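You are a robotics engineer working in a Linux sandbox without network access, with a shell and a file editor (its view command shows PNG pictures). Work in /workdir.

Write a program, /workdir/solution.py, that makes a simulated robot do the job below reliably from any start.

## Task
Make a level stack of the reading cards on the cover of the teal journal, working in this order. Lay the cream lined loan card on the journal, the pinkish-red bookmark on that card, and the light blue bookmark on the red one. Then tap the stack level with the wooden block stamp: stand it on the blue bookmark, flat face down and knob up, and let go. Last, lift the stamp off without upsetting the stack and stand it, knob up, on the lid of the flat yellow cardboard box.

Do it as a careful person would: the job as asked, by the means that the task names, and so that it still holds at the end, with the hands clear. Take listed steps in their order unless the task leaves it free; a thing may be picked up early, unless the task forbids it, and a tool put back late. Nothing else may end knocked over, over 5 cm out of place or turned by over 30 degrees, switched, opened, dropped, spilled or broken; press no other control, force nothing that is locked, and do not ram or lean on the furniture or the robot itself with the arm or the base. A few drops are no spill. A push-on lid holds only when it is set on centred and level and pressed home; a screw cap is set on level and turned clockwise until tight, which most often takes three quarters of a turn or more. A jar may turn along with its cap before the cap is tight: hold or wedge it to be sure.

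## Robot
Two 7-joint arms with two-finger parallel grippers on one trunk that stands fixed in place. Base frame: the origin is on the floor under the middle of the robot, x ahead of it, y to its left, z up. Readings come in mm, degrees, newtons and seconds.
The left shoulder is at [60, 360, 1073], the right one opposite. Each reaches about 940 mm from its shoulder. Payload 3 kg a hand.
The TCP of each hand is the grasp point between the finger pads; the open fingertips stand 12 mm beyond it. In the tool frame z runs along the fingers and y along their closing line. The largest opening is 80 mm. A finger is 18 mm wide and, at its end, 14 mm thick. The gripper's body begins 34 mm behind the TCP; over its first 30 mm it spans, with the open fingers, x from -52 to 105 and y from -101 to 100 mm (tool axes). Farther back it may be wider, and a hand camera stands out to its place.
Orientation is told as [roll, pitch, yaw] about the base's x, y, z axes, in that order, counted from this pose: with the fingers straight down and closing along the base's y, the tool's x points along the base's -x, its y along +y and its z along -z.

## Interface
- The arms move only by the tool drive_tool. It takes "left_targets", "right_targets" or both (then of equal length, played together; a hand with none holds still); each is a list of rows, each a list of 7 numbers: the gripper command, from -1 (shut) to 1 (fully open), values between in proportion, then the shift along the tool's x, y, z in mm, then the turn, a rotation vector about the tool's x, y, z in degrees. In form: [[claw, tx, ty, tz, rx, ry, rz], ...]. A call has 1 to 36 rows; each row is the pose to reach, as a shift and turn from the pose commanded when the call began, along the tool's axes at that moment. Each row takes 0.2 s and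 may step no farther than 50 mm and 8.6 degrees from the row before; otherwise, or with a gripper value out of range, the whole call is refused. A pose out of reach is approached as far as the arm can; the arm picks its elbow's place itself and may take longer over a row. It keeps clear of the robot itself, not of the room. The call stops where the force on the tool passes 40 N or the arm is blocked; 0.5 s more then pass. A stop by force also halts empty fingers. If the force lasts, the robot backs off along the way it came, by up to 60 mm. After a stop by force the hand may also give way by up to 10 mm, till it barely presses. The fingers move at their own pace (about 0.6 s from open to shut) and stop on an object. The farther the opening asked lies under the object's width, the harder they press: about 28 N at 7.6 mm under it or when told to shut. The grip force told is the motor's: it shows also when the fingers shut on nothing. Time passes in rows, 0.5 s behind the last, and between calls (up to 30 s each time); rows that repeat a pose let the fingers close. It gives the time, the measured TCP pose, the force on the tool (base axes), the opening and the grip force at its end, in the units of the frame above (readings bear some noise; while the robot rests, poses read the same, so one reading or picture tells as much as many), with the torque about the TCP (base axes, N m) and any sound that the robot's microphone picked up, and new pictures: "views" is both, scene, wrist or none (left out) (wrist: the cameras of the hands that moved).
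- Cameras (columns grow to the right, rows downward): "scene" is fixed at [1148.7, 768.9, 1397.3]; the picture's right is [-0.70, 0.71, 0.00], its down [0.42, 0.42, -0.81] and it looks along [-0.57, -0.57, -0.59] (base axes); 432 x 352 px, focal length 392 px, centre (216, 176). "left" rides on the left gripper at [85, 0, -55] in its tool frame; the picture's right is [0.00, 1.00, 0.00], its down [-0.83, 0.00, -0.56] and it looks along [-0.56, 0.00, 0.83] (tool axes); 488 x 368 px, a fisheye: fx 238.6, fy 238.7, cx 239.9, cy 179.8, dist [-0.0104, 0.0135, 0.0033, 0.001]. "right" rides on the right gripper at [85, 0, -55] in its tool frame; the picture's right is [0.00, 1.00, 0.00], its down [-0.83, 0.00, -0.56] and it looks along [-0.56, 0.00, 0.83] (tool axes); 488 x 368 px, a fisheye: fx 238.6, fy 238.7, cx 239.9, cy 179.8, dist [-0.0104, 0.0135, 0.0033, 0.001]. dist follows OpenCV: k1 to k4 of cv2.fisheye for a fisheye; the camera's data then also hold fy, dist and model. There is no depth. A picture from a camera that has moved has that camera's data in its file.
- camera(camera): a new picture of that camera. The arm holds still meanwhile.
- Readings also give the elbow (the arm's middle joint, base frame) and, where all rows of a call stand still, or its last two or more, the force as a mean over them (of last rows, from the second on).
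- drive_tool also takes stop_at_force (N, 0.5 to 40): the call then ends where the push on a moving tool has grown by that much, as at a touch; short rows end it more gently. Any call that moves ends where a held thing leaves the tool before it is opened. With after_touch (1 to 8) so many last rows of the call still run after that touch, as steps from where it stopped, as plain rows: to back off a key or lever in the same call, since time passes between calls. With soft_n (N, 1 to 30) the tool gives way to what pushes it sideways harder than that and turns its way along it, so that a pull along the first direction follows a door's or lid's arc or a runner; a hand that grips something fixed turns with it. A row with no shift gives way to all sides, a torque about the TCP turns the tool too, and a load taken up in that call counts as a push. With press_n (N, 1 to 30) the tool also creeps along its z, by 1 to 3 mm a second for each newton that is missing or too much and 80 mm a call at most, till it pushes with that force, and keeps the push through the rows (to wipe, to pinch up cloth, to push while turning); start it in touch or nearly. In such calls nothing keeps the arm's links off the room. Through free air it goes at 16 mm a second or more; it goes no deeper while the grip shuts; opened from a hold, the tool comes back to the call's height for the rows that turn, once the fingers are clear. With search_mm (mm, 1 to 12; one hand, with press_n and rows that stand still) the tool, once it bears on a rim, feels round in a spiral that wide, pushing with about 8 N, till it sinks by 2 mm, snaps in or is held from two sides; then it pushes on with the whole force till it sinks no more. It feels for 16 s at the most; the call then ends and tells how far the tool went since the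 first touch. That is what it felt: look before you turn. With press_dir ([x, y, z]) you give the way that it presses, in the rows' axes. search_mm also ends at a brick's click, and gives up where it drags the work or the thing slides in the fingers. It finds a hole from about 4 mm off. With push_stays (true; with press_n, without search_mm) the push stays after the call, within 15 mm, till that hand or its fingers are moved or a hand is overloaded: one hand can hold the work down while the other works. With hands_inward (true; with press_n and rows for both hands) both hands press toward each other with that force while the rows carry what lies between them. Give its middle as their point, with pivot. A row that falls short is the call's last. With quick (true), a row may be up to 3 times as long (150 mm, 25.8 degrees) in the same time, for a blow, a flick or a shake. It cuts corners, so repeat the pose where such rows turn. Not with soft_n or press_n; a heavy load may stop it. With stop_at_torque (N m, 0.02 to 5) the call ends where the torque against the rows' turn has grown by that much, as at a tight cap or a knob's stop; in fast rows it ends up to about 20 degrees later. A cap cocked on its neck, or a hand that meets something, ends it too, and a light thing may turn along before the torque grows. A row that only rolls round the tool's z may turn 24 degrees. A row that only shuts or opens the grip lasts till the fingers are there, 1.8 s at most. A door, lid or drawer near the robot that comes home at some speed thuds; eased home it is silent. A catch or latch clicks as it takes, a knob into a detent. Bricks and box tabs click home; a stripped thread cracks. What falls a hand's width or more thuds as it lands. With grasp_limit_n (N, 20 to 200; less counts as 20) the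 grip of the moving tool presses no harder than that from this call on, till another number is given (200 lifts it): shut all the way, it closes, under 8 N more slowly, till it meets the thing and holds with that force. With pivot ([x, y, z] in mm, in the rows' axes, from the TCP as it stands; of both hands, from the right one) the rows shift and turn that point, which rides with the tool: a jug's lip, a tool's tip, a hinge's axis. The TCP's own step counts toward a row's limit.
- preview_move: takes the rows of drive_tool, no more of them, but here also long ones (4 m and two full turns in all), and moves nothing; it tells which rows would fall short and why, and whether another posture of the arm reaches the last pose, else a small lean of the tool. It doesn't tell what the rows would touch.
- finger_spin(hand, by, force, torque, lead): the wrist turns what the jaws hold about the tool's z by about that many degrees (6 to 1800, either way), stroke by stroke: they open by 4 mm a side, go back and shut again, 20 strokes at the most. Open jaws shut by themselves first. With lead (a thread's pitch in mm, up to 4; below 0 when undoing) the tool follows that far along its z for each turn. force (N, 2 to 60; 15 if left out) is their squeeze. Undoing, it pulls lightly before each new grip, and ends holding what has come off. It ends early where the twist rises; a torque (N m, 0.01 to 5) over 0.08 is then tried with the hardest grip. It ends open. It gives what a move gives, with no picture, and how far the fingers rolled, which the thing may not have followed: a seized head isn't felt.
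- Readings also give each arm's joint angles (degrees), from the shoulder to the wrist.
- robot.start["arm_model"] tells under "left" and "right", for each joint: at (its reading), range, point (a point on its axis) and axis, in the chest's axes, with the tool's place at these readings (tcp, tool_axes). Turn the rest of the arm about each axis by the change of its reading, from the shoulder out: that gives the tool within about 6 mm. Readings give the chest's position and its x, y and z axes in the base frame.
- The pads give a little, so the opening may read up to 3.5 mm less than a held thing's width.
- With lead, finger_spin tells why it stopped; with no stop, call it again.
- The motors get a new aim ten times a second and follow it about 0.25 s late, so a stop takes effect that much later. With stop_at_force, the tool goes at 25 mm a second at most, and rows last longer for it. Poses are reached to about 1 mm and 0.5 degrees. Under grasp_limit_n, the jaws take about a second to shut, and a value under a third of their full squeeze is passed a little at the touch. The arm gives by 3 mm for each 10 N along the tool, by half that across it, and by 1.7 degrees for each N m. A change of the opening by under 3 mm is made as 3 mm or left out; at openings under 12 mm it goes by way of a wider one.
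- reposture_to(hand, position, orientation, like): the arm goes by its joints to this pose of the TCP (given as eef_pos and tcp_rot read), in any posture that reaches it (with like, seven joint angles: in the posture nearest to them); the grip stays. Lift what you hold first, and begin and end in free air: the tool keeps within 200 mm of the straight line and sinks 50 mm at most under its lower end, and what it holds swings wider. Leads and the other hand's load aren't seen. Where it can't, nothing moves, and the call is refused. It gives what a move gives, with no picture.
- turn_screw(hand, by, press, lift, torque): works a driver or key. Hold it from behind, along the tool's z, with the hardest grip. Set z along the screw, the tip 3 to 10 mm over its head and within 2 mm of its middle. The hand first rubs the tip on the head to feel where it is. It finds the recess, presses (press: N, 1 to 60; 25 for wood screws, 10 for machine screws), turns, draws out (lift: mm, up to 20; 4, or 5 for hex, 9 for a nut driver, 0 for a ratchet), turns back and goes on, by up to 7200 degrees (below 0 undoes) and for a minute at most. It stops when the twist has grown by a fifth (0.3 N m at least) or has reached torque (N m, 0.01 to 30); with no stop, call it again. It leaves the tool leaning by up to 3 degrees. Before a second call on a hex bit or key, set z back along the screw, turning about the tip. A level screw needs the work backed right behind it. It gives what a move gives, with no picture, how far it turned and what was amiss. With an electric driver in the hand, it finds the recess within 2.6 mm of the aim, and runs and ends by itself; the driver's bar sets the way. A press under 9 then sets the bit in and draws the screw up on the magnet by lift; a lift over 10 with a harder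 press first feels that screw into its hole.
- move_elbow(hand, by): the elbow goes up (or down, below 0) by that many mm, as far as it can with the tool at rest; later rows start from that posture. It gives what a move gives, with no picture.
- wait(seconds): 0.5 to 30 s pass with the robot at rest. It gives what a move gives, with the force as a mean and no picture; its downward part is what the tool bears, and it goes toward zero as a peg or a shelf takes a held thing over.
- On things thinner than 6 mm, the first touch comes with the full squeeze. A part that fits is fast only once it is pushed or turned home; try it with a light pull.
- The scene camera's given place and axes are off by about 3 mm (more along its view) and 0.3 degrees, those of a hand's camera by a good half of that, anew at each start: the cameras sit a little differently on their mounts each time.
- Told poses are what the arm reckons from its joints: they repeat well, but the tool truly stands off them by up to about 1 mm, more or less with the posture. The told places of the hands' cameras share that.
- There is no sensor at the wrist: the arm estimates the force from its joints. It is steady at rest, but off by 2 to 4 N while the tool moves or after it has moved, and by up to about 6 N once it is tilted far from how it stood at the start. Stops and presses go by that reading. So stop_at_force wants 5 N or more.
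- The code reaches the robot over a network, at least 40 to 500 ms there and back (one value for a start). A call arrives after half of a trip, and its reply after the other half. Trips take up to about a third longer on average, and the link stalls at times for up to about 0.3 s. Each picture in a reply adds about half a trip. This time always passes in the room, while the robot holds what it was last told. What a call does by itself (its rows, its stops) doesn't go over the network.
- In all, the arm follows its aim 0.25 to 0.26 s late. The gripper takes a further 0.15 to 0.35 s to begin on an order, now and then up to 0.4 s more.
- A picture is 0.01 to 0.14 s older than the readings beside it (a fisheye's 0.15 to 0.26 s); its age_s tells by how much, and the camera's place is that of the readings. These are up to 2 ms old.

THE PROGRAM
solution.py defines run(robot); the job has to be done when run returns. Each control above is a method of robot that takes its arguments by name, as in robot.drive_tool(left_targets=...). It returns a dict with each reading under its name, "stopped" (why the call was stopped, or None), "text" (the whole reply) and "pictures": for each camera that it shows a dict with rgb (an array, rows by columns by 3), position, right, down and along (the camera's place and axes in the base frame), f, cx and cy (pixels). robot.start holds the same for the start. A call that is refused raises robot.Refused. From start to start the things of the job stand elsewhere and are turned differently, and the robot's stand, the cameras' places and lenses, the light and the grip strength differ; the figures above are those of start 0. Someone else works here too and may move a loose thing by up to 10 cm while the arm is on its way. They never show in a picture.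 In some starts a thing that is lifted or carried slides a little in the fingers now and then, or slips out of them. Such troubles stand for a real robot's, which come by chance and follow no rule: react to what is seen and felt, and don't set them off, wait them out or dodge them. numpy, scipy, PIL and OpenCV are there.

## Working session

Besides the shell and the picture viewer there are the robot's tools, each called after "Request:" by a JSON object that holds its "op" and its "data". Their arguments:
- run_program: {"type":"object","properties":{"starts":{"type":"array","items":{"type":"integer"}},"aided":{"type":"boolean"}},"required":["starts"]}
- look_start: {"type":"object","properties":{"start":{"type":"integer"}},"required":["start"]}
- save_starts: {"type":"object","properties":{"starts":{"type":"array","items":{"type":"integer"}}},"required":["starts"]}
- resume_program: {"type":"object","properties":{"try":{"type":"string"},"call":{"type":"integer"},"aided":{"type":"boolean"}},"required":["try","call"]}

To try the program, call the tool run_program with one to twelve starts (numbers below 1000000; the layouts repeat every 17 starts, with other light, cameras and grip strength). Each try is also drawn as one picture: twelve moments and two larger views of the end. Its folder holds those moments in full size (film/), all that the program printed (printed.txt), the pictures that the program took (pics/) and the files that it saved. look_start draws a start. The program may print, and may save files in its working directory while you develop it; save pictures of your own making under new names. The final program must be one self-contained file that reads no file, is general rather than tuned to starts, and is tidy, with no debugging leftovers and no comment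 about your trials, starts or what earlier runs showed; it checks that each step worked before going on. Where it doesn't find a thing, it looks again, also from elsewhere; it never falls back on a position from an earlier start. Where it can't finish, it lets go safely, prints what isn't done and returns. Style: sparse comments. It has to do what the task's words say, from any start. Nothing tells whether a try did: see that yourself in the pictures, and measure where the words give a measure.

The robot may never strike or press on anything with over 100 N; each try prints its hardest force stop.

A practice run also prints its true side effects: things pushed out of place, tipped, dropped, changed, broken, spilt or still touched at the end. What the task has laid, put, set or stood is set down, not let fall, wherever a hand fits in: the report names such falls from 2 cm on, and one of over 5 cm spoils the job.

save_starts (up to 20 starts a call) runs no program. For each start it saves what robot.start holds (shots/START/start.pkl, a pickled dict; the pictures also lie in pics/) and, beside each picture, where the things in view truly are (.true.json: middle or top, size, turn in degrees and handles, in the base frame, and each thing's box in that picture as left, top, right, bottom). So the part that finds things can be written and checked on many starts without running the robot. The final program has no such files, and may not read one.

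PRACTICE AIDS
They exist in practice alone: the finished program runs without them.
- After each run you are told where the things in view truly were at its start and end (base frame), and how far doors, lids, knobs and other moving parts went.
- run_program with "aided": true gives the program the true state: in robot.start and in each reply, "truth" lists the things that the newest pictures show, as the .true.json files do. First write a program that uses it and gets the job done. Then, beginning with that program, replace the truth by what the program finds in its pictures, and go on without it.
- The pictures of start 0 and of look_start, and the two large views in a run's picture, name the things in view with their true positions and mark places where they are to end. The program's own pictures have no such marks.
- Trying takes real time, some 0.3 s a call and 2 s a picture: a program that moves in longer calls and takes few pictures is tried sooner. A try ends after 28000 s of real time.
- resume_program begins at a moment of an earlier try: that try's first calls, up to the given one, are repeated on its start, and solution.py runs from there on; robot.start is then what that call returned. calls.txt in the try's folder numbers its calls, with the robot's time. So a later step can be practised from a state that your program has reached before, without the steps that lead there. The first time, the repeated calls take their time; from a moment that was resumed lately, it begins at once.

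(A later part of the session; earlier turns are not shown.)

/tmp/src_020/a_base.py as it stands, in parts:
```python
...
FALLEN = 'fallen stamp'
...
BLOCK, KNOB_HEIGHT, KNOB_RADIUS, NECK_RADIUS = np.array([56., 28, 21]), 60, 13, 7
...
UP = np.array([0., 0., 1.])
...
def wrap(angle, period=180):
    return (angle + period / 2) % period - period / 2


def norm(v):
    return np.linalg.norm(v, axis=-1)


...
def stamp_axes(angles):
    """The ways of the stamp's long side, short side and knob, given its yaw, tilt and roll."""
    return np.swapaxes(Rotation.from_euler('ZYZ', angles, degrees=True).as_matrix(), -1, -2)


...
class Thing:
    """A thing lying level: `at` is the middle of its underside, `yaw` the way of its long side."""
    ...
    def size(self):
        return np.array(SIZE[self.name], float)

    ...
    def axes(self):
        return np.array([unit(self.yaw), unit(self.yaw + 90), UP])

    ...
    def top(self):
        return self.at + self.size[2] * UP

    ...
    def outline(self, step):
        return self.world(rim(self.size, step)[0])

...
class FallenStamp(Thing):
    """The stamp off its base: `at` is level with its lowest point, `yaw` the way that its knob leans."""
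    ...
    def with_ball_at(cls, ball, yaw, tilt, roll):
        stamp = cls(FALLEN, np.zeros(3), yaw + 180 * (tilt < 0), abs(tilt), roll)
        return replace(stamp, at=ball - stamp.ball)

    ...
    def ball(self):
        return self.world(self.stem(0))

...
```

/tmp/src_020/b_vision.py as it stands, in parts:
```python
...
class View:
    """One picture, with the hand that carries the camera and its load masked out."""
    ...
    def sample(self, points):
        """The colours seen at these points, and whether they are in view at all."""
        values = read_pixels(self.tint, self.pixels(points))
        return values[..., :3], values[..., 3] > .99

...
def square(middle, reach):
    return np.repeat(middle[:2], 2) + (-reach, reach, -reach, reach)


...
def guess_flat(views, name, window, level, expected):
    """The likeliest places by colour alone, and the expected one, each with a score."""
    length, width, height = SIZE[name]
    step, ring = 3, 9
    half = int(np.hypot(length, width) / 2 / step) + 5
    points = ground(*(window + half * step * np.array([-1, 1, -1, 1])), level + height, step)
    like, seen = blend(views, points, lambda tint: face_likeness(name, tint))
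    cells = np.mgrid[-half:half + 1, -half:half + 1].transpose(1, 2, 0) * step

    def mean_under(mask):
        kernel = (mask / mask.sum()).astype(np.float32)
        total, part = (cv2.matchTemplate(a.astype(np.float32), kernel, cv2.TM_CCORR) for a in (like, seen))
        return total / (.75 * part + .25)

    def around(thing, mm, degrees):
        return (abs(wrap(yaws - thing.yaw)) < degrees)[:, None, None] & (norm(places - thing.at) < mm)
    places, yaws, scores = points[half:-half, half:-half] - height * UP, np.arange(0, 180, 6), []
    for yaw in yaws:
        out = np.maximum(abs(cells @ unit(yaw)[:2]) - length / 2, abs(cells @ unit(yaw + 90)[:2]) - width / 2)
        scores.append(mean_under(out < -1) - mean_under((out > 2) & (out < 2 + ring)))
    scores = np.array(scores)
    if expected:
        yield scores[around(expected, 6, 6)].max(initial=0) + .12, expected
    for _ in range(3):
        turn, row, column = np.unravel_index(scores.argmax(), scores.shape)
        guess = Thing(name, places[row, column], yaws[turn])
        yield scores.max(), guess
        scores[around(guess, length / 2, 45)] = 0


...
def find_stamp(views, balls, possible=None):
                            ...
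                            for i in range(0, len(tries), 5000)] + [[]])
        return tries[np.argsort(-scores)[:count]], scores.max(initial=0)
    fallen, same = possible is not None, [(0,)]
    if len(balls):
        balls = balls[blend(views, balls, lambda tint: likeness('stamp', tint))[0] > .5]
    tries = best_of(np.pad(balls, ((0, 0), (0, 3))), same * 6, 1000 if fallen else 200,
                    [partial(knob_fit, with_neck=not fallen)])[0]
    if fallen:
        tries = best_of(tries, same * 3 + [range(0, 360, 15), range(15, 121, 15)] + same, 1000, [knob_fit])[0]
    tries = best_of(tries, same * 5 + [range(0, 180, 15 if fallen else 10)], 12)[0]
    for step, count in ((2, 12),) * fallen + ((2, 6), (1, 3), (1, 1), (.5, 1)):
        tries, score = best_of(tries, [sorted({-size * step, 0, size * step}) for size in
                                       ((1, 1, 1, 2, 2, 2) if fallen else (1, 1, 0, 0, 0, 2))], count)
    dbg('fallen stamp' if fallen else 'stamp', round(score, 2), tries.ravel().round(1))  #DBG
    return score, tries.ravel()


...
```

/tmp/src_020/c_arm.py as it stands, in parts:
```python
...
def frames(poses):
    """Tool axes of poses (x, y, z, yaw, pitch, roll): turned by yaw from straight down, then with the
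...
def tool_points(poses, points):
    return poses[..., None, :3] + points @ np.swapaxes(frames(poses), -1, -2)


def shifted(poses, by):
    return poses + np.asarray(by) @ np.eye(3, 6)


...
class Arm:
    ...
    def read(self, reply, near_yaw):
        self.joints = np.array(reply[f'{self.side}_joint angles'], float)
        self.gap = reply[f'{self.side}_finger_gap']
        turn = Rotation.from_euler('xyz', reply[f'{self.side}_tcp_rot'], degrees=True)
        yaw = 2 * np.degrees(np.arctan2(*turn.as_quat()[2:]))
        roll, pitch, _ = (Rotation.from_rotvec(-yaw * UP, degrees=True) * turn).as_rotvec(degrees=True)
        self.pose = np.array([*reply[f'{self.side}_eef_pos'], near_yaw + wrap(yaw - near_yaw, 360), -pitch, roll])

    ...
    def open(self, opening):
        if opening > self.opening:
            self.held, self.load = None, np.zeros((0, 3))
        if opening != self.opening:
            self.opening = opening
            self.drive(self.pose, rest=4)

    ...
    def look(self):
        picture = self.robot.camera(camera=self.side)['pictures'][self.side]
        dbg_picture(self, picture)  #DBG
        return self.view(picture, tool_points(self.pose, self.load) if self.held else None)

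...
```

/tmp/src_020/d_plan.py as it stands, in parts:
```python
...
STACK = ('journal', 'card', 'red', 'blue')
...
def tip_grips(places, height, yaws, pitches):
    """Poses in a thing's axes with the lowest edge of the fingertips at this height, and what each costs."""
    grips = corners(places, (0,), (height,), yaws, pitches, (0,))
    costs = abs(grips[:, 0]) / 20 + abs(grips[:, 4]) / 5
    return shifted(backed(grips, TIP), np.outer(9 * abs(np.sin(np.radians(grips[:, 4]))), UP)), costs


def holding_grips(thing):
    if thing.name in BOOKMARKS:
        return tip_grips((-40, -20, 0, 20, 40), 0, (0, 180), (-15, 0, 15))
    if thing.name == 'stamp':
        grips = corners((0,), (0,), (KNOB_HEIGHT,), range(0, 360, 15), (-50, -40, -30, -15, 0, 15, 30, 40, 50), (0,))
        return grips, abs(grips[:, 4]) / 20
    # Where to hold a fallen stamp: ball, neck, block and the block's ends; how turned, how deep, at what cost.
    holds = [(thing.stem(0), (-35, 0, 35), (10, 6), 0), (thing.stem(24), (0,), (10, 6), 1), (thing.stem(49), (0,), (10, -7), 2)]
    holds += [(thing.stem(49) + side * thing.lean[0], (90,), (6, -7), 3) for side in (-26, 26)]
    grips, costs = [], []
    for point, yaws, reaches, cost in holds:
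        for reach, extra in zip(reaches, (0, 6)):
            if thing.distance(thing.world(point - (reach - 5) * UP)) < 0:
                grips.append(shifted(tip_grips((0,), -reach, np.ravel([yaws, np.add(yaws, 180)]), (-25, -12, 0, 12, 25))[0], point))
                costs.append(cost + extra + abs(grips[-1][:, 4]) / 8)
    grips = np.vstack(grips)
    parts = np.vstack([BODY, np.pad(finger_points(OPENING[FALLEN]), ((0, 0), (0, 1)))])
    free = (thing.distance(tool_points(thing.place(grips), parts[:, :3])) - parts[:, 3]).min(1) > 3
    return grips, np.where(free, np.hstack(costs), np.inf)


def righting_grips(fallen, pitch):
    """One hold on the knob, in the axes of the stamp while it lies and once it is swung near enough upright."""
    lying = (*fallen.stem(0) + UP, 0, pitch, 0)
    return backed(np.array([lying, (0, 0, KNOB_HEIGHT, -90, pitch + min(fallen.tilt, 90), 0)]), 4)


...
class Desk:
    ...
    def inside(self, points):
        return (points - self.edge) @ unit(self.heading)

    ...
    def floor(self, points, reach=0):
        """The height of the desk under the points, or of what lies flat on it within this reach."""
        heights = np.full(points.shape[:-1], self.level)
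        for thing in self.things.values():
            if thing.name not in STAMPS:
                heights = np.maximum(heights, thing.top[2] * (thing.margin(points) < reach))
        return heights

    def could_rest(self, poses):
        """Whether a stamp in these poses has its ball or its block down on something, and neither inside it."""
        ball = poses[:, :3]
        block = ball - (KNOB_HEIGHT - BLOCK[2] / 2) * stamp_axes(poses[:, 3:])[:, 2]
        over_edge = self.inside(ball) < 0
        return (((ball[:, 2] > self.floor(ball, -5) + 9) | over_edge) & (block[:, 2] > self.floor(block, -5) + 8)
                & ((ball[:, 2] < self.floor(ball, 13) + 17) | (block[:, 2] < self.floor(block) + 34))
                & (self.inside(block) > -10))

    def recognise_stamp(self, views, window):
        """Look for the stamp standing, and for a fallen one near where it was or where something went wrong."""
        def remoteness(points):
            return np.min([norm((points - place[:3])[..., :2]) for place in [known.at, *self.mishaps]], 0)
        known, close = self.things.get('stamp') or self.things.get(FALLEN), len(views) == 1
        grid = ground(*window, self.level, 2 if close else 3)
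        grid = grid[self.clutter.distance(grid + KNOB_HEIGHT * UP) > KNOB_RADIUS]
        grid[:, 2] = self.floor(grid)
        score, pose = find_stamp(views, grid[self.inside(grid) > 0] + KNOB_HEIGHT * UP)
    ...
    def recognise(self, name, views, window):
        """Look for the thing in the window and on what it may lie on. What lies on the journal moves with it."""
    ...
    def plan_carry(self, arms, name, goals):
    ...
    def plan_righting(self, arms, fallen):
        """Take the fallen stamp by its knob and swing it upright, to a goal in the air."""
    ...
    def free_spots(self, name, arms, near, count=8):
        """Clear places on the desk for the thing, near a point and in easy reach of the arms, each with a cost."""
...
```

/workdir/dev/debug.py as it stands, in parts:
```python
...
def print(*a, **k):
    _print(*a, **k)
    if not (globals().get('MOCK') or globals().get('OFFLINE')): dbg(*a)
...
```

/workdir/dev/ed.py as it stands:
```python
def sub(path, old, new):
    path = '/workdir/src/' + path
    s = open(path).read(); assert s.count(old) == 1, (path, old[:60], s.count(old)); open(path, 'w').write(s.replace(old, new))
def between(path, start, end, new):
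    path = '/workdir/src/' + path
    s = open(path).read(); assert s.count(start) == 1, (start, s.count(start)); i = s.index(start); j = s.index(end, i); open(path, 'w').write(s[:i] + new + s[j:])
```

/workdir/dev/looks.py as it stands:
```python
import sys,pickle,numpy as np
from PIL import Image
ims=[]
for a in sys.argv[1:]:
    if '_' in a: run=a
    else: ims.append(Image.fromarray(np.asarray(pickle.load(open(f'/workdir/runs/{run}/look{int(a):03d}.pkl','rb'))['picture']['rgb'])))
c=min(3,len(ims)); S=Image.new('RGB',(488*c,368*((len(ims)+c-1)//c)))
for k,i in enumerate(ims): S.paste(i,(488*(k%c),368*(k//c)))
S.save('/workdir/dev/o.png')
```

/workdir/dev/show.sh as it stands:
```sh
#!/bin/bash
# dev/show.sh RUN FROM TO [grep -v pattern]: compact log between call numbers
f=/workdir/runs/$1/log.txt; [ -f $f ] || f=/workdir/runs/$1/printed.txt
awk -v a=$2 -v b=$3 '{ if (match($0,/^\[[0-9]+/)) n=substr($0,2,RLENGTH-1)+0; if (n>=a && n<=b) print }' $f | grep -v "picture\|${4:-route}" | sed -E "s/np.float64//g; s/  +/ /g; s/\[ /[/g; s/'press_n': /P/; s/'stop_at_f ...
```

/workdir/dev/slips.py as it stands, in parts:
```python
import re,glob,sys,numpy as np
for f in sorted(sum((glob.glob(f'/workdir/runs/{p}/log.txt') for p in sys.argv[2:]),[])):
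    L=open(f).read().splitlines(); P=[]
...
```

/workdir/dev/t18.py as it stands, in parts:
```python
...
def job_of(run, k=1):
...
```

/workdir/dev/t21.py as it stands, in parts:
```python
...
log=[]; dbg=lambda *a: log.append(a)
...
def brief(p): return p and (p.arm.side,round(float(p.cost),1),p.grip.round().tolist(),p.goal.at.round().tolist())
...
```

View /workdir/dev/o.png

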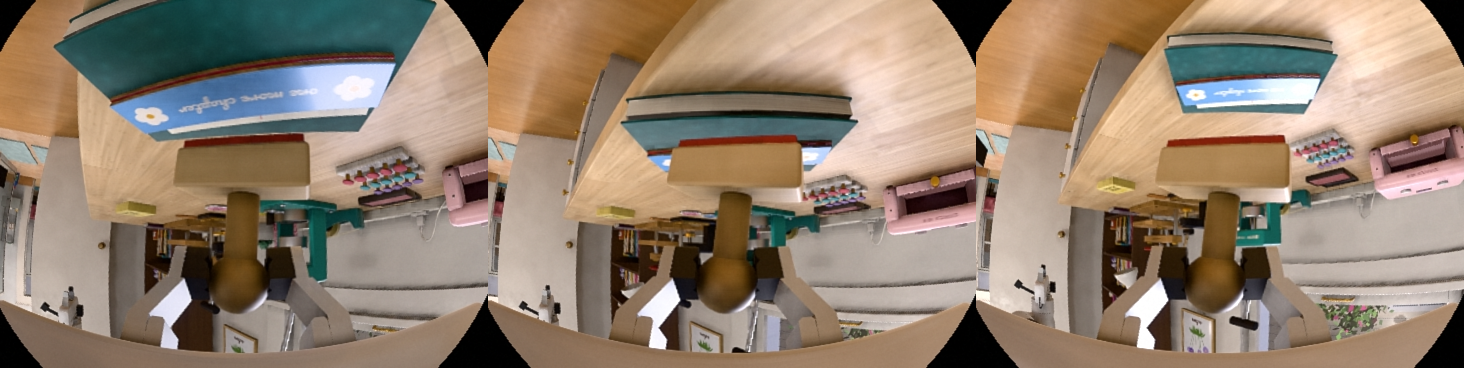

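```bash
cd /workdir && cat dev/debug.py; ls dev | tr '\n' ' '; grep -l "look%03d\|look{" dev/*.py
```

```text
import pickle as _pickle, time as _time
np.set_printoptions(suppress=True, linewidth=200)
_state = {'clock': 0, 'n': 0, 'pics': [], 'surveys': 0}
def dbg(*a):
    line = ' '.join([f'[{_state["n"]} {_state["clock"]:.0f}s]', *map(str, a)]).replace('np.float64', '')
    if globals().get('MOCK') or globals().get('OFFLINE'): _print(line)
    else:
        with open('log.txt', 'a') as f: f.write(line + '\n')
_print = print
def print(*a, **k):
    _print(*a, **k)
    if not (globals().get('MOCK') or globals().get('OFFLINE')): dbg(*a)
def dbg_drive(arm, part, options, reply):
    _state['clock'] = reply['clock']; _state['n'] += 1
    o = {k: v for k, v in options.items() if k != 'press_dir'}
    dbg(arm.side[0], len(part), o or '', arm.pose.round(1), 'gap', arm.gap, 'F', np.round(reply[arm.side + '_ft_force']).astype(int), 'q', arm.joints.round().astype(int), (reply['stopped'] or '')[:110])
    text = reply.get('text', '')
    for line in text.splitlines():
        if 'sound' in line.lower() or 'heard' in line.lower(): dbg('   TEXT', line[:200])
def dbg_picture(arm, picture):
    _state['n'] += 1
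    dbg('picture', arm.side)
    _state['pics'].append(dict(n=_state['n'], picture=dict(picture), pose=arm.pose, gap=arm.gap, held=arm.held, load=arm.load))
    if not globals().get('MOCK'): _pickle.dump(_state['pics'][-1], open(f'look{_state["n"]:03d}.pkl', 'wb'))
def dbg_survey(views, overview):
    _state['n'] += 1; _state['surveys'] += 1
    if not globals().get('MOCK'): _pickle.dump([dict(v.picture) for v in views + [overview]], open(f'views{_state["surveys"]}.pkl', 'wb'))
NOTES.md all.sh b_vision_old.txt brief.sh build.sh c1.py core0.py crop.py data.py debug.py drags.py drags2.py drags3.py e1.py ed.py ends.py exp.sh exp_drop.py exp_lean.py exp_slip.py holds.py k1.py k2.py kin.py lib.py looks.py m0.png m12.png m15.png m3.png m6.png m9.png mock mock.py mont.py o.png o.py rect.py sheet.py show.sh slips.py story.py t1.py t10.py t11.py t12.py t13.py t14.py t15.py t16.py t17.py t18.py t19.py t2.py t20.py t21.py t22.py t23.py t24.py t3.py t4.py t5.py t6.py t7.py t8.py t9.py tab.py x1.py x2.py dev/debug.py
dev/lib.py
dev/looks.py
dev/t10.py
dev/t11.py
dev/t16.py
dev/t20.py
dev/t22.py
dev/t7.py
```

```bash
cd /workdir && cat dev/lib.py; sed -n 1,40p dev/t20.py; sed -n 1,30p dev/t16.py
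```

```text
import sys,glob,time; sys.path.insert(0,'/workdir/dev')
from data import *
OFFLINE=True
for f in sorted(glob.glob('/workdir/src/*.py'))+['/workdir/dev/debug.py']: exec(compile(open(f).read(),f,'exec'))
from PIL import Image
def survey_sets(pattern='*'):
    """(label, wrist views, scene view, truth)"""
    for n,rs,T in surveys():
        if glob.fnmatch.fnmatch(f'006_start{n}',pattern):
            pics=[r['pictures'][c] for r in rs for c in('left','right')]
            yield f'006_start{n}',[View(p,tool_of(p)) for p in pics],View(rs[0]['pictures']['scene']),T
    for f in sorted(glob.glob(f'/workdir/runs/{pattern}/views1.pkl')):
        pics=pickle.load(open(f,'rb')); n=int(f.split('start')[1].split('/')[0])
        yield f.split('/')[-2],[View(p,tool_of(p)) for p in pics[:-1]],View(pics[-1]),truth_of(n)
def crops(views,at,half=30,scale=3):
    out=[]
    for v in views:
        u=v.pixels(np.array(at,float)); im=cv2.getRectSubPix(np.asarray(v.picture['rgb']),(2*half,2*half),(float(np.clip(u[0],0,487)),float(np.clip(u[1],0,367))))
        if v.sample(np.array([at],float))[1][0]: out.append(cv2.resize(im,None,fx=scale,fy=scale,interpolation=cv2.INTER_CUBIC))
    return out
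def look(run,k,mask=True):
    L=pickle.load(open(glob.glob(f'/workdir/runs/{run}/look{int(k):03d}.pkl')[0],'rb'))
    return View(L['picture'],(L['pose'][:3],frames(L['pose']),L['gap']),tool_points(L['pose'],L['load']) if L['held'] and mask else None),L
def survey_of(run,k):
    pics=pickle.load(open(glob.glob(f'/workdir/runs/{run}/views{k}.pkl')[0],'rb'))
    return [View(p,tool_of(p)) for p in pics[:-1]],View(pics[-1])
__name__='x'
exec(open('/workdir/dev/lib.py').read())
import re,time
def tool_of(p,gap=80):
    y=p['right']; x=-0.8272*p['down']-0.5619*p['along']; z=np.cross(x,y); M=np.array([x,y,z]).T
    return p['position']-M@[85,0,-55],M,gap
def survey(run,k): return [View(p,tool_of(p)) for p in pickle.load(open(f'/workdir/runs/{run}/views{k}.pkl','rb'))[:-1]]
def look(run,n):
    d=pickle.load(open(f'/workdir/runs/{run}/look{n:03d}.pkl','rb')); return View(d['picture'],tool_of(d['picture'],d['gap']))
dbg=lambda *a:0
def cases(pattern, word):
    for f in sorted(glob.glob(f'/workdir/runs/{pattern}/log.txt')):
        run=f.split('/')[-2]; seen=set()
        for l in open(f):
            m=re.match(r'\[(\d+) \d+s\] '+word+r' (0\.\d+) \[(.*)\]',l)
            if m and float(m[2])>.36 and m[1] not in seen:
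                seen.add(m[1]); yield run,int(m[1]),float(m[2]),np.array(m[3].split(),float)
def grid(win,zs,step): return np.vstack([ground(*win,z,step).reshape(-1,3) for z in zs])
def standing(pattern):
    R=[]
    for run,n,s,p in cases(pattern,'stamp'):
        close=os.path.exists(f'/workdir/runs/{run}/look{n:03d}.pkl')
        if not close and n>24: continue
        V=[look(run,n)] if close else survey(run,1)
        t,q=find_stamp(V,grid(square(p,40),[p[2]+60],2 if close else 3),False)
        R.append((close,s,t,norm((q-np.r_[p[:3],0,0,0])[:2]),abs(wrap(q[5]-p[3]))))
        if t<.45 or R[-1][3]>3 or R[-1][4]>8: print(run,n,close,s,round(t,2),p,q.round(1))
    R=np.array(R)
    for c in (0,1): print(c,(R[:,0]==c).sum(),R[R[:,0]==c].mean(0).round(3),R[R[:,0]==c].min(0).round(3))
import os
def falses(pattern, fallen):
    for run,n,s,p in cases(pattern,'stamp'):
        if n>22: continue
        V=survey(run,1); t0=time.time()
        g=grid(WHOLE_DESK,760+np.arange(-7,60,5) if fallen else [820],4 if fallen else 3)
        t,q=find_stamp(V,g[norm((g-p[:3])[:,:2])>70],fallen)
        print(run[-2:],'%.2f'%t,q.round().astype(int),'%.0fs'%(time.time()-t0),flush=True)
def fell(items):
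    for run,k in items:
        V=survey(run,k); t0=time.time()
"""Re-run every close-up flat search of the runs and show where the result differs from the log."""
exec(open('/workdir/dev/lib.py').read()); import re
got=[]; dbg=lambda *a: got.append(a); low={}
for run in sorted(glob.glob(f'/workdir/runs/{sys.argv[1]}')):
    text=open(run+('/log.txt' if glob.glob(run+'/log.txt') else '/printed.txt')).read()
    for k,name,sc,sh,at in re.findall(r'\[(\d+) \d+s\] flat (\w+) (\S+) (\S+) \[(.*?)\]',text):
        try: L=pickle.load(open(f'{run}/look{int(k):03d}.pkl','rb'))
        except FileNotFoundError: continue
        at=np.array(at.split(),float)
        if name=='card' and at[2]>770: continue
        v=View(L['picture'],(L['pose'][:3],frames(L['pose']),L['gap']),tool_points(L['pose'],L['load']) if L['held'] and L['held']!=name else None)
        got.clear(); t=find_flat([v],name,square(at,130),at[2])
        if t: low.setdefault(name,[]).append(got[0][2:4])
        if t is None or norm(t.at-at)>2 or got[0][3]<.7: print(run[-2:],k,name,sc,sh,at,'->',got[0][2:] if got else None,'held',L['held'])
print({k:(len(v),np.min(v,0)) for k,v in low.items()})
```

```bash
cd /workdir && cat > dev/t25.py <<'E'
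"""Coverage of every accepted close-up flat match."""
__name__='x'
exec(open('/workdir/dev/lib.py').read()); import re,os
rows=[]
for run in sorted(sum((glob.glob(f'/workdir/runs/{p}_*') for p in sys.argv[1:]),[])):
    text=open(run+'/log.txt').read(); best={}
    for k,name,sc,sh,at,yaw in re.findall(r'\[(\d+) \d+s\] flat (\w+) (\S+) (\S+) \[(.*?)\] (\S+)',text):
        q=float(sc)**.5*float(sh)
        if q>best.get((k,name),(0,))[0]: best[k,name]=(q,float(sc),float(sh),np.array(at.split(),float),float(yaw))
    for (k,name),(q,sc,sh,at,yaw) in best.items():
        f=f'{run}/look{int(k):03d}.pkl'
        if not os.path.exists(f): continue
        L=pickle.load(open(f,'rb'))
        v=View(L['picture'],(L['pose'][:3],frames(L['pose']),L['gap']),tool_points(L['pose'],L['load']) if L['held'] and L['held']!=name else None)
        t=Thing(name,at,yaw); cov=v.sample(t.outline(6)+t.size[2]*UP)[1].mean()
        rows.append((run[-11:],int(k),name,round(q,2),sc,sh,round(cov,2),L['held'],round(v.eye[2]-t.top[2])))
print(len(rows))
for r in rows:
    if (r[6]<.6 and r[3]>.53) or (r[2]=='journal' and r[3]<.6): print(*r)
E
OMP_NUM_THREADS=1 python3 dev/t25.py 016 017 021 | head -70
```

```text
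968
016_start45 67 journal 0.55 0.77 0.63 1.0 card 109
016_start45 137 red 0.81 0.78 0.92 0.45 red 65
016_start45 154 blue 0.8 0.76 0.92 0.45 blue 64
016_start45 186 box 0.79 0.67 0.97 0.54 stamp 177
016_start47 96 red 0.83 0.82 0.92 0.43 red 65
016_start47 152 blue 0.81 0.78 0.92 0.45 blue 64
016_start55 100 journal 0.81 0.65 1.0 0.59 blue 70
016_start59 81 red 0.71 0.59 0.92 0.45 red 64
016_start59 98 journal 0.74 0.55 1.0 0.47 blue 92
016_start60 92 journal 0.73 0.54 1.0 0.49 red 88
016_start60 112 blue 0.73 0.63 0.92 0.47 blue 64
016_start61 124 red 0.84 0.83 0.92 0.47 red 64
016_start61 145 journal 0.57 0.69 0.69 0.67 blue 90
016_start61 145 blue 0.79 0.73 0.92 0.45 blue 63
016_start63 123 red 0.78 0.72 0.92 0.45 red 64
016_start63 143 journal 0.73 0.54 1.0 0.49 blue 91
016_start66 103 journal 0.81 0.66 1.0 0.49 blue 114
016_start66 103 blue 0.82 0.68 1.0 0.45 blue 87
016_start68 106 red 0.84 0.84 0.92 0.43 red 65
016_start68 124 journal 0.74 0.55 1.0 0.5 blue 70
016_start69 106 red 0.84 0.83 0.92 0.45 red 65
016_start69 123 blue 0.81 0.77 0.92 0.45 blue 64
016_start70 144 red 0.83 0.82 0.92 0.45 red 63
016_start70 161 blue 0.75 0.67 0.92 0.47 blue 64
016_start71 77 red 0.83 0.81 0.92 0.43 red 65
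016_start71 145 blue 0.77 0.7 0.92 0.45 blue 64
017_start71 77 red 0.83 0.82 0.92 0.48 red 64
017_start71 94 journal 0.64 0.51 0.89 0.47 blue 92
017_start72 108 red 0.91 0.82 1.0 0.57 red 87
017_start72 126 journal 0.53 0.54 0.72 0.56 blue 70
017_start72 126 blue 0.73 0.77 0.83 0.5 blue 42
017_start72 128 journal 0.84 0.74 0.98 0.53 blue 69
017_start72 128 blue 0.89 0.8 1.0 0.55 blue 43
017_start72 130 journal 0.87 0.75 1.0 0.52 blue 69
017_start72 130 blue 0.88 0.78 1.0 0.53 blue 42
017_start73 86 red 0.84 0.83 0.92 0.45 red 65
017_start73 103 blue 0.78 0.71 0.92 0.45 blue 64
017_start74 82 red 0.83 0.81 0.92 0.45 red 64
017_start74 99 blue 0.83 0.82 0.92 0.45 blue 65
017_start75 89 red 0.83 0.82 0.92 0.43 red 64
017_start75 144 journal 0.79 0.62 1.0 0.55 blue 91
017_start75 185 blue 0.78 0.71 0.92 0.45 blue 64
017_start76 90 red 0.7 0.58 0.92 0.45 red 65
017_start77 90 journal 0.75 0.56 1.0 0.48 red 87
017_start77 110 blue 0.68 0.6 0.88 0.45 blue 64
017_start78 100 journal 0.81 0.66 1.0 0.52 red 90
017_start78 100 red 0.84 0.83 0.92 0.45 red 65
017_start78 120 blue 0.81 0.77 0.92 0.45 blue 63
017_start78 136 journal 0.8 0.72 0.94 0.59 stamp 74
017_start79 90 red 0.81 0.77 0.92 0.45 red 64
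017_start79 107 blue 0.83 0.82 0.92 0.45 blue 65
017_start80 91 journal 0.47 0.69 0.57 0.71 red 87
017_start80 93 journal 0.57 0.58 0.75 0.43 red 167
017_start80 111 journal 0.52 0.65 0.65 0.63 blue 91
017_start81 88 red 0.82 0.8 0.92 0.45 red 64
017_start82 106 journal 0.82 0.67 1.0 0.59 red 66
017_start82 124 journal 0.87 0.76 1.0 0.59 blue 92
017_start82 124 blue 0.9 0.81 1.0 0.57 blue 65
021_start83 103 red 0.61 0.44 0.92 0.43 red 64
021_start83 122 journal 0.83 0.69 1.0 0.58 blue 115
021_start83 122 blue 0.94 0.88 1.0 0.59 blue 87
021_start84 99 red 0.9 0.82 0.99 0.45 red 64
021_start84 117 blue 0.8 0.76 0.92 0.43 blue 65
021_start84 134 journal 0.58 0.43 0.89 0.44 stamp 75
021_start84 138 journal 0.56 0.49 0.8 1.0 stamp 153
021_start84 141 journal 0.59 0.44 0.89 0.44 stamp 75
021_start84 145 journal 0.57 0.51 0.8 1.0 stamp 153
021_start84 148 journal 0.59 0.44 0.89 0.44 stamp 74
021_start84 152 journal 0.55 0.48 0.79 1.0 stamp 154
```

```bash
cd /workdir && dev/show.sh 021_start91 211 490 | grep "stamp\|T[0-9]" | grep -v "\] stamp 0.[0-3]" | cut -c1-140; ls runs/021_start91 | grep -c look; OMP_NUM_THREADS=1 python3 dev/looks.py 021_start91 $(ls runs/021_start91 | grep look | sed 's/look//; s/.pkl//' | awk '($1>283&&$1<294)||($1>319&&$1<331)' | head -6)
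```

```text
[211] plan stamp left 15.6 [0 0 60 195 40 0] 60 [788 85 784] 183
[215] stamp 0.66 [937.5 164.5 819.9 0 0 146 ]
[219] Setback: the stamp slipped from the fingers
[246] stamp 0.48 [943.5 166 819.9 0 0 130 ]
[246] fallen stamp 0.49 [943 166 818.9 200 5 115 ]
[246] plan stamp left 24 [0 0 60 45 -50 0] 60 [787 86 784] 183
[250] stamp 0.54 [942.5 163.5 819.9 0 0 137 ]
[250] fallen stamp 0.55 [943 163 820.4 322 2 -5 ]
[250] plan stamp left 16 [0 0 60 30 -50 0] 60 [787 86 784] 183
[256] Setback: the stamp slipped from the fingers
[283] fallen stamp 0.34 [901 207 820.4 160 57 140 ]
[283] plan fallen stamp left 25.1 [28 3 67 215 25 0] 42 [724 306 760] 92
[286] fallen stamp 0.41 [918.6 201 798.4 177 70 96 ]
[288] fallen stamp 0.5 [957.6 212.5 769.9 43 93 87 ]
[290] fallen stamp 0.46 [959.6 211.5 769.4 43 92 85 ]
[292] fallen stamp 0.31 [918.6 189 809.9 208 45 109 ]
[293] Setback: not found: fallen stamp
[319] fallen stamp 0.33 [950.5 216 770.9 47 99 92 ]
[319] plan fallen stamp left 44.4 [-25 31 30 270 25 0] 42 [725 276 760] 92
[330] fallen stamp 0.61 [963 211.8 769.4 50 89 9 ]
[330] Setback: there is no way to handle the fallen stamp
[364] fallen stamp 0.42 [956.5 215 774.4 44 91 87 ]
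[364] plan fallen stamp left 52.6 [-26 31 23 270 25 0] 42 [724 306 760] 92
[374] fallen stamp 0.62 [962.1 211.2 770.4 50 88 7 ]
[374] Setback: there is no way to handle the fallen stamp
[408] fallen stamp 0.34 [900.5 207 819.9 161 58 140 ]
[408] plan fallen stamp left 25.7 [29 0 62 0 -25 0] 42 [724 306 760] 92
[412] fallen stamp 0.69 [959.2 211.3 769.4 45 91 83 ]
[412] plan fallen stamp left 40.9 [-26 31 23 270 25 0] 42 [697 215 760] 2
[419] fallen stamp 0.63 [964.6 210.7 769.9 47 90 88 ]
[419] plan fallen stamp left 43.9 [-26 31 36 270 25 0] 42 [697 215 760] 2
[426] fallen stamp 0.63 [962.1 212 769.4 49 90 14 ]
[426] Setback: there is no way to handle the fallen stamp
[460] fallen stamp 0.33 [949 216 770.4 48 101 96 ]
[460] plan fallen stamp left 47.9 [-24 31 34 270 25 0] 42 [725 276 760] 92
[471] fallen stamp 0.6 [953.3 215.5 774.9 45 90 91 ]
[471] plan fallen stamp left 42 [-25 31 24 270 25 0] 42 [724 306 760] 92
[484] l 21 {S5} [693.9 279.3 784.4 1.6 25.2 0.4] gap 21.2 F [0 -1 1] q [16 39 -9 121 -4 -4 16] T6
[488] fallen stamp 0.56 [730.4 332.4 771.4 95 87 14 ]
[488] plan fallen stamp left 2.8 [26 0 38 0 -36 0] 42 [730 332 780] 155
174
```

View /workdir/dev/o.png

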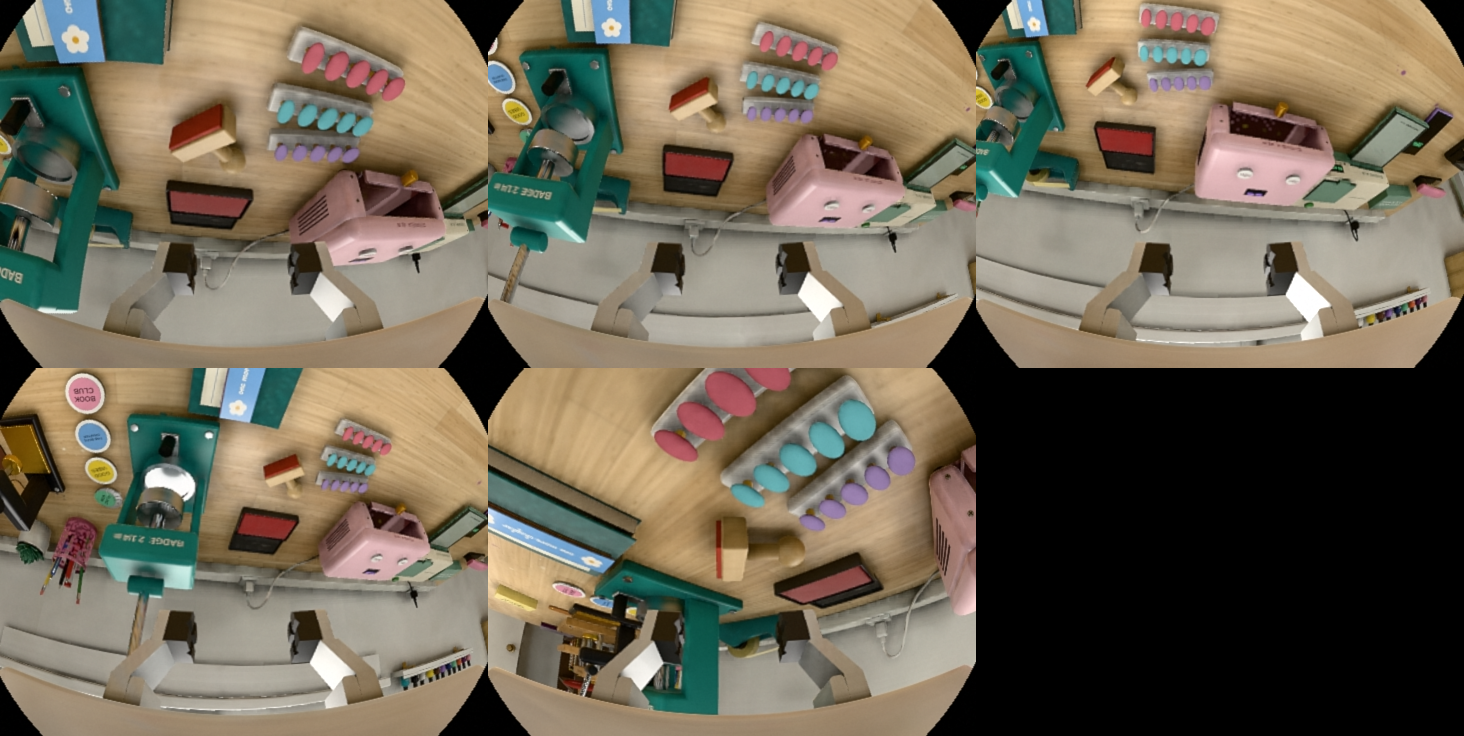

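```bash
cd /workdir && cat dev/t24.py dev/ed.py
```

```text
import sys; sys.argv=sys.argv[:1]
exec(open('/workdir/dev/t21.py').read())
for run,at,yaw,st in (('019_start13',(685.6,144.9),95.7,(576,-27)),('019_start8',(629.3,255.7),4.,0),('019_start8',(630,246),4.,0),('018_start14',(642.5,149.8),58.9,0)):
    job=job_of(run); d=job.desk
    if st: d.things['stamp'].at[:2]=st
    for i in range(1,3): d.things[STACK[i]]=Thing(STACK[i],d.things[STACK[i-1]].top,d.things['journal'].yaw)
    d.things['blue']=Thing('blue',np.array([*at,760.]),yaw); t0=time.time()
    print(run,at,brief(p:=d.plan_shove(job.arms,'blue',d.nudges('blue'))),p.opening,'%.0fs'%(time.time()-t0))
def sub(path, old, new):
    path = '/workdir/src/' + path
    s = open(path).read(); assert s.count(old) == 1, (path, old[:60], s.count(old)); open(path, 'w').write(s.replace(old, new))
def between(path, start, end, new):
    path = '/workdir/src/' + path
    s = open(path).read(); assert s.count(start) == 1, (start, s.count(start)); i = s.index(start); j = s.index(end, i); open(path, 'w').write(s[:i] + new + s[j:])
```

```bash
cd /workdir && cat dev/t21.py | head -30; cat > dev/t26.py <<'E'
import sys; sys.argv=sys.argv[:1]
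exec(open('/workdir/dev/t21.py').read())
import inspect
job=job_of('021_start91'); d=job.desk
for i in range(1,4): d.things[STACK[i]]=Thing(STACK[i],d.things[STACK[i-1]].top,d.things['journal'].yaw)
del d.things['stamp']
src=open('/workdir/src/d_plan.py').read(); i=src.index('def holding_grips'); f=src[i:src.index('def righting_grips')]
for pitches in ('(-25, -12, 0, 12, 25)','range(-36, 37, 12)'):
    exec(f.replace('(-25, -12, 0, 12, 25)',pitches))
    for pose in ((963,211.8,769.4,50,89,9),(959.2,211.3,769.4,45,91,83),(953.3,215.5,774.9,45,90,91),(990,170,773,0,90,90),(900,180,773,150,90,90),(960,130,773,-60,90,90)):
        s=FallenStamp.with_ball_at(np.array(pose[:3],float),*pose[3:])
        if abs(s.at[2]-d.level)<7: s.at[2]=d.level
        d.things[FALLEN]=s; t0=time.time()
        p=d.plan_carry(job.arms,FALLEN,d.free_spots(FALLEN,[],s.at,12)); r=d.plan_righting(job.arms,s)
        print(pose,s.at.round(),p and brief(p),'|',r and round(r.cost),'%.0fs'%(time.time()-t0))
E
OMP_NUM_THREADS=1 python3 dev/t26.py
```

```text
__name__='x'
exec(open('/workdir/dev/t18.py').read())
log=[]; dbg=lambda *a: log.append(a)
def show(name):
    print('   ',' | '.join(' '.join(str(np.round(x).astype(int)) if isinstance(x,np.ndarray) else str(x) for x in a) for a in log if name in a[0] or (a[0]=='flat' and a[1]==name and a[2]**.5*a[3]>.53))); log.clear()
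def brief(p): return p and (p.arm.side,round(float(p.cost),1),p.grip.round().tolist(),p.goal.at.round().tolist())
def case(run,ks,slip,name='stamp',stack=3):
    job=job_of(run); d=job.desk; log.clear()
    for i in range(1,stack+1): d.things[STACK[i]]=Thing(STACK[i],d.things[STACK[i-1]].top,d.things['journal'].yaw)
    d.mishaps.append(np.array([*slip,860,0,0,0.])); T=deepcopy(d.things)
    for k in ks:
        d.things=deepcopy(T); V,S=survey_of(run,k); t0=time.time()
        ok=d.recognise(name,V,WHOLE_DESK); print(run,k,ok,FALLEN in d.things,'%.0fs'%(time.time()-t0)); show(name)
        if k==ks[0] and ok:
            d.map_clutter(V+[S])
            if FALLEN in d.things:
                f=d.things[FALLEN]; print('    right',brief(d.plan_righting(job.arms,f)),'carry',brief(d.plan_carry(job.arms,FALLEN,d.free_spots(FALLEN,[],f.at,12))))
            elif name!='stamp': print('    shove',brief(d.plan_shove(job.arms,name,d.nudges(name))))
if len(sys.argv)>1: exec(sys.argv[1])
(963, 211.8, 769.4, 50, 89, 9) [948. 194. 739.] None | None 0s
(959.2, 211.3, 769.4, 45, 91, 83) [943. 195. 753.] ('left', 37.2, [-26.0, 31.0, 36.0, 270.0, 25.0, 0.0], [724.0, 306.0, 760.0]) | None 0s
(953.3, 215.5, 774.9, 45, 90, 91) [937. 199. 760.] ('left', 29.2, [-25.0, 31.0, 24.0, 270.0, 25.0, 0.0], [724.0, 306.0, 760.0]) | None 0s
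(990, 170, 773, 0, 90, 90) [966. 170. 760.] None | None 0s
(900, 180, 773, 150, 90, 90) [920. 168. 760.] ('left', 24.2, [29.0, -0.0, 19.0, 180.0, 25.0, 0.0], [725.0, 276.0, 760.0]) | None 0s
(960, 130, 773, -60, 90, 90) [948. 150. 760.] None | None 0s
(963, 211.8, 769.4, 50, 89, 9) [948. 194. 739.] None | None 0s
(959.2, 211.3, 769.4, 45, 91, 83) [943. 195. 753.] ('left', 38.1, [-26.0, 31.0, 36.0, 270.0, 24.0, 0.0], [724.0, 306.0, 760.0]) | None 0s
(953.3, 215.5, 774.9, 45, 90, 91) [937. 199. 760.] ('left', 29.4, [-25.0, 31.0, 24.0, 270.0, 24.0, 0.0], [724.0, 306.0, 760.0]) | None 0s
(990, 170, 773, 0, 90, 90) [966. 170. 760.] None | None 0s
(900, 180, 773, 150, 90, 90) [920. 168. 760.] ('left', 22.4, [28.0, -0.0, 19.0, 180.0, 24.0, 0.0], [725.0, 276.0, 760.0]) | None 0s
(960, 130, 773, -60, 90, 90) [948. 150. 760.] ('left', 45.8, [-26.0, -33.0, 36.0, 270.0, -36.0, 0.0], [725.0, 276.0, 760.0]) | None 0s
```

```bash
cd /workdir && cat dev/t18.py | head -30; echo ------; cat dev/t22.py; echo ------; cat dev/t23.py
```

```text
import sys; sys.path.insert(0,'/workdir/dev')
exec(open('/workdir/dev/lib.py').read())
def job_of(run, k=1):
    n=int(run.split('start')[1])%17
    class R: start=pickle.load(open(f'/workdir/shots/{n}/start.pkl','rb'))
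    job=Job(R)
    pics=pickle.load(open(f'/workdir/runs/{run}/views{k}.pkl','rb'))
    def tool_of(p):
        y=p['right']; x=-0.8272*p['down']-0.5619*p['along']; z=np.cross(x,y); M=np.array([x,y,z]).T
        return p['position']-M@[85,0,-55],M,80
    views=[View(p,tool_of(p)) for p in pics[:-1]]
    job.chart(760.,views,View(pics[-1]))
    for a in job.arms:
        a.pose=a.home; a.joints=a.solve(a.home[None],a.usual_joints(a.home),30)[0][0]
    return job
if __name__=='__main__':
    job=job_of('013_start47'); d=job.desk
    print(d.edge,d.heading)
    h=d.clutter.height
    cv2.imwrite('/workdir/dev/o.png',cv2.resize(cv2.applyColorMap((np.minimum(h,170)*1.5).astype(np.uint8)[::-1,::-1],cv2.COLORMAP_JET),None,fx=4,fy=4,interpolation=0))
    d.things['card']=Thing('card',np.array([527,613,760.]),7.)
    g=d.jutting(d.things['card'].at,7.)
    print(g, d.plan_shove(job.arms,'card',[(g,0)]))
    print(d.clutter.distance(g.outline(10)+UP/2).min())
------
import sys; pattern=sys.argv[1]; sys.argv=sys.argv[:1]
exec(open('/workdir/dev/t21.py').read())
import re,os
for f in sorted(glob.glob(f'/workdir/runs/{pattern}/log.txt')):
    run=f.split('/')[-2]; job=job_of(run); d=job.desk; seen=set(); T=deepcopy(d.things); out=['%.2f'%[a for a in log if a[0]=='stamp'][-1][1]]
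    for l in open(f):
        m=re.match(r'\[(\d+) \d+s\] (fallen )?stamp (0\.\d+) \[(.*)\]',l)
        if not(m and float(m[3])>.36 and m[1] not in seen and os.path.exists(f'/workdir/runs/{run}/look{int(m[1]):03d}.pkl')): continue
        seen.add(m[1]); p=np.array(m[4].split(),float); d.things=deepcopy(T); log.clear()
        if float(m[3])>.62 and not m[2]: continue
        for i in range(1,4): d.things[STACK[i]]=Thing(STACK[i],d.things[STACK[i-1]].top,d.things['journal'].yaw)
        d.things['stamp']=Thing('stamp',p[:3].copy(),p[3])
        ok=d.recognise('stamp',[look(run,m[1])[0]],square(p,130))
        out.append(f"{m[1]}{'F' if m[2] else ''}:{'none' if not ok else 'FALLEN%.0f'%d.things[FALLEN].tilt if FALLEN in d.things else ''}"+'/'.join('%.2f'%a[1] for a in log))
    print(run[-10:],*out,flush=True)
------
import sys; sys.argv=sys.argv[:1]
exec(open('/workdir/dev/t21.py').read())
run='018_start10'
job=job_of(run); d=job.desk
for i in range(1,4): d.things[STACK[i]]=Thing(STACK[i],d.things[STACK[i-1]].top,d.things['journal'].yaw)
for k in (3,4,5):
    V,S=survey_of(run,k); log.clear()
    T=corners(range(718,731,2),range(146,159,2),(770,773,776),(-16,-12,-8),(108,112,116),(90,))
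    ax=stamp_axes(T[:,3:]); tot=0;W=0
    for v in V:
        if v.weight(T[0,:3])>.3:
            a,w=knob_fit(v,T[:,:3],ax); b,w2=block_fit(v,T[:,:3],ax); tot=tot+a*w+b*w2; W=W+w+w2
    sc=tot/(W+.3); p=T[sc.argmax()]; print(k,sc.max().round(2),p,d.could_rest(p[None]), blend(V,p[None,:3],lambda t:likeness('stamp',t))[0])
    ax=stamp_axes(p[None,3:]); ax0=stamp_axes(np.zeros((1,3)))
    for v in V:
        if v.weight(p[:3])>.3: print('   ',v.eye.round(),v.sample(p[None,:3])[1],v.sample(p[None,:3])[0].round(2),[round(float(x[0][0]),2) for x in (knob_fit(v,p[None,:3],ax0,False),knob_fit(v,p[None,:3],ax),block_fit(v,p[None,:3],ax))],round(float(v.weight(p[:3])),1))
```

```bash
cd /workdir && python3 - <<'E'
import sys; sys.path.insert(0,'dev')
from ed import *
between('d_plan.py','        ball = poses[:, :3]\n','    def recognise_stamp','''        ball, axes = poses[:, :3], stamp_axes(poses[:, 3:])
        block = ball - (KNOB_HEIGHT - BLOCK[2] / 2) * axes[:, 2]
        lowest_corner = block[:, 2] - abs(axes[..., 2]) @ BLOCK / 2
        ball_free = (ball[:, 2] > self.floor(ball, -5) + 9) | (self.inside(ball) < 0)
        block_free = (block[:, 2] > self.floor(block, -5) + 8) & (lowest_corner > self.level - 9)
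        down = (ball[:, 2] < self.floor(ball, 13) + 17) | (block[:, 2] < self.floor(block) + 34)
        return ball_free & block_free & down & (self.inside(block) > -10)

''')
sub('b_vision.py',"[range(0, 360, 15), range(15, 121, 15)] + same, 1000","[range(0, 360, 15), range(15, 121, 15), (90,)], 1000")
sub('d_plan.py',"""                grips.append(shifted(tip_grips((0,), -reach, np.ravel([yaws, np.add(yaws, 180)]), (-25, -12, 0, 12, 25))[0], point))
""","""                turns = np.ravel([yaws, np.add(yaws, 180)])
                grips.append(shifted(tip_grips((0,), -reach, turns, range(-36, 37, 12))[0], point))
""")
sub('b_vision.py','''    scores = np.array(scores)
    if expected:
        yield scores[around(expected, 6, 6)].max(initial=0) + .12, expected
    for _ in range(3):
''','''    scores = np.array(scores)
    if expected:
        unmoved = scores[around(expected, 6, 6)].max(initial=0)
        yield unmoved + .12, expected
        scores[scores < unmoved] = 0
    for _ in range(3):
''')
E
cat > dev/t27.py <<'E'
"""Replay the logged fallen-stamp fits with the present code."""
import sys; patterns=sys.argv[1:]; sys.argv=sys.argv[:1]
exec(open('/workdir/dev/t21.py').read())
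import re,os
for f in sorted(sum((glob.glob(f'/workdir/runs/{p}/log.txt') for p in patterns),[])):
    run=f.split('/')[-2]; text=open(f).read(); cases=[m for m in re.findall(r'\[(\d+) \d+s\] fallen stamp (0\.\d+) \[(.*)\]',text) if os.path.exists(f'/workdir/runs/{run}/look{int(m[0]):03d}.pkl')]
    if not cases: continue
    job=job_of(run); d=job.desk; T=deepcopy(d.things); same=0; out=[]
    for k,s,p in cases:
        p=np.array(p.split(),float); d.things=deepcopy(T); log.clear()
        js=[m for m in re.findall(r'\[(\d+) \d+s\] flat journal (0\.[89]\d*) \S+ \[(.*)\] (\S+)',text) if int(m[0])<=int(k)]
        if js: d.things['journal']=Thing('journal',np.array(js[-1][2].split(),float),float(js[-1][3]))
        if run[:3]!='019':
            for i in range(1,4): d.things[STACK[i]]=Thing(STACK[i],d.things[STACK[i-1]].top,d.things['journal'].yaw)
        d.things['stamp']=Thing('stamp',p[:3].copy(),p[3])
        d.recognise('stamp',[look(run,k)[0]],square(p,130))
        a=[a for a in log if a[0]=='fallen stamp']
        if not a or not len(a[0][2]): out.append(f'{k}:{s}->none'); continue
        _,t,q=a[0]
        if abs(t-float(s))<.04 and norm(q[:3]-p[:3])<6 and abs(wrap(q[5]-p[5]))<20: same+=1
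        else: out.append(f'{k}:{s}{p[2:].round().astype(int)}->{t:.2f}{q[2:].round().astype(int)}'.replace('  ',' '))
    print(run[-11:],'same',same,*out,flush=True)
E
export OMP_NUM_THREADS=1; (timeout 560 python3 dev/t27.py '021_*' '017_*' > /tmp/a.txt 2>&1 &  timeout 560 python3 dev/t27.py '019_*' > /tmp/b.txt 2>&1; wait); cat /tmp/a.txt /tmp/b.txt
```

```text
017_start73 same 1
017_start74 same 1
017_start76 same 1
017_start77 same 0 156:0.45[838 204 17 145]->0.47[840 182 45 212]
017_start79 same 3
017_start80 same 6
017_start82 same 4
021_start83 same 2
021_start85 same 1 151:0.6[839 322  8  1]->0.65[840 125  6 211]
021_start86 same 2
021_start87 same 0 134:0.51[829 269 44 174]->0.60[840 258  5 182]
021_start88 same 1
021_start89 same 6 312:0.49[839 336 47 110]->0.51[834 -4 28 218]
021_start90 same 2 147:0.63->none
021_start91 same 13 286:0.41[798 177 70 96]->0.47[772 44 93 88] 290:0.46[769 43 92 85]->0.46[774 42 95 263] 292:0.31[810 208 45 109]->0.37[823 193 33 115] 330:0.61[769 50 89  9]->0.60[770 47 90 87] 374:0.62[770 50 88  7]->0.60[770 47 89 88] 426:0.63[769 49 90 14]->0.62[774 45 90 91] 488:0.56[771 95 87 14]->0.56[775 91 89 91] 583:0.51[773 184 88 54]->0.56[776 181 91 92] 670:0.51[821 334  3 41]->0.55[818 -1  2 206] 683:0.43[822 209 42 145]->0.46[818 183 41 188]
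021_start92 same 1
021_start94 same 1
019_start10 same 3 317:0.39[782 78 75 57]->0.42[820 25 55 260]
019_start11 same 8 196:0.44[816 82 57 93]->0.44[808 139 64 248] 302:0.39[805 190 56 96]->0.38[814 186 56 104] 329:0.53[812 80 29 126]->0.52[817 248 42 200] 331:0.55[813 78 26 128]->0.60[818 69  2 113] 344:0.61->none 346:0.5->none
019_start13 same 5 217:0.42[825  5 30  1]->0.43[824 327 40 120] 219:0.39[830 74 41 35]->0.46[770 206 116 85] 223:0.37[804 -3 47 156]->0.34[822 59 16 221] 255:0.44[810  7 46 -3]->0.40[825 312 50 130] 259:0.34[799 88 60 17]->0.34[813 88 60 196] 261:0.36[818 346 45 161]->0.34[818 63 15 220]
019_start14 same 0 343:0.46[806 30 65 13]->0.50[824 82 45 143]
019_start15 same 2
019_start2 same 12 293:0.43[810 273 56 -4]->0.41[819 271 60 199] 295:0.49[823 251 54 30]->0.41[822 227 19 229] 305:0.4[813 285 30 78]->0.39[820 217 45 245] 309:0.36[814 284 25 168]->0.39[834 313  6 141] 337:0.43[814 252 58 29]->0.40[818 259 61 205] 339:0.47[821 251 54 29]->0.41[828 230 17 226] 343:0.39[811 127 49 118]->0.35[820 157 10 122] 346:0.42[800 242 56 45]->0.40[808 245 58 224] 348:0.39[823 286 30 79]->0.39[819 213 43 248] 350:0.45[820 212 54 68]->0.45[772 346 91 91] 380:0.41[820 271 57 -2]->0.42[817 260 61 205] 382:0.46[821 253 55 28]->0.37[810 263 66 200] 386:0.41[814 132 49 123]->0.37[828 174 10 107] 389:0.4[802 242 56 45]->0.40[812 249 63 220] 391:0.42[820 286 31 77]->0.40[820 214 45 246] 393:0.42[791 204 66 78]->0.42[786 197 76 263] 438:0.37[825 119 15 158]->0.53[770 168 93 91]
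019_start3 same 3
019_start5 same 8
019_start6 same 8
019_start7 same 9
019_start8 same 1
019_start9 same 4 203:0.4[818 274 43  2]->0.40[822 282 45 158]
```

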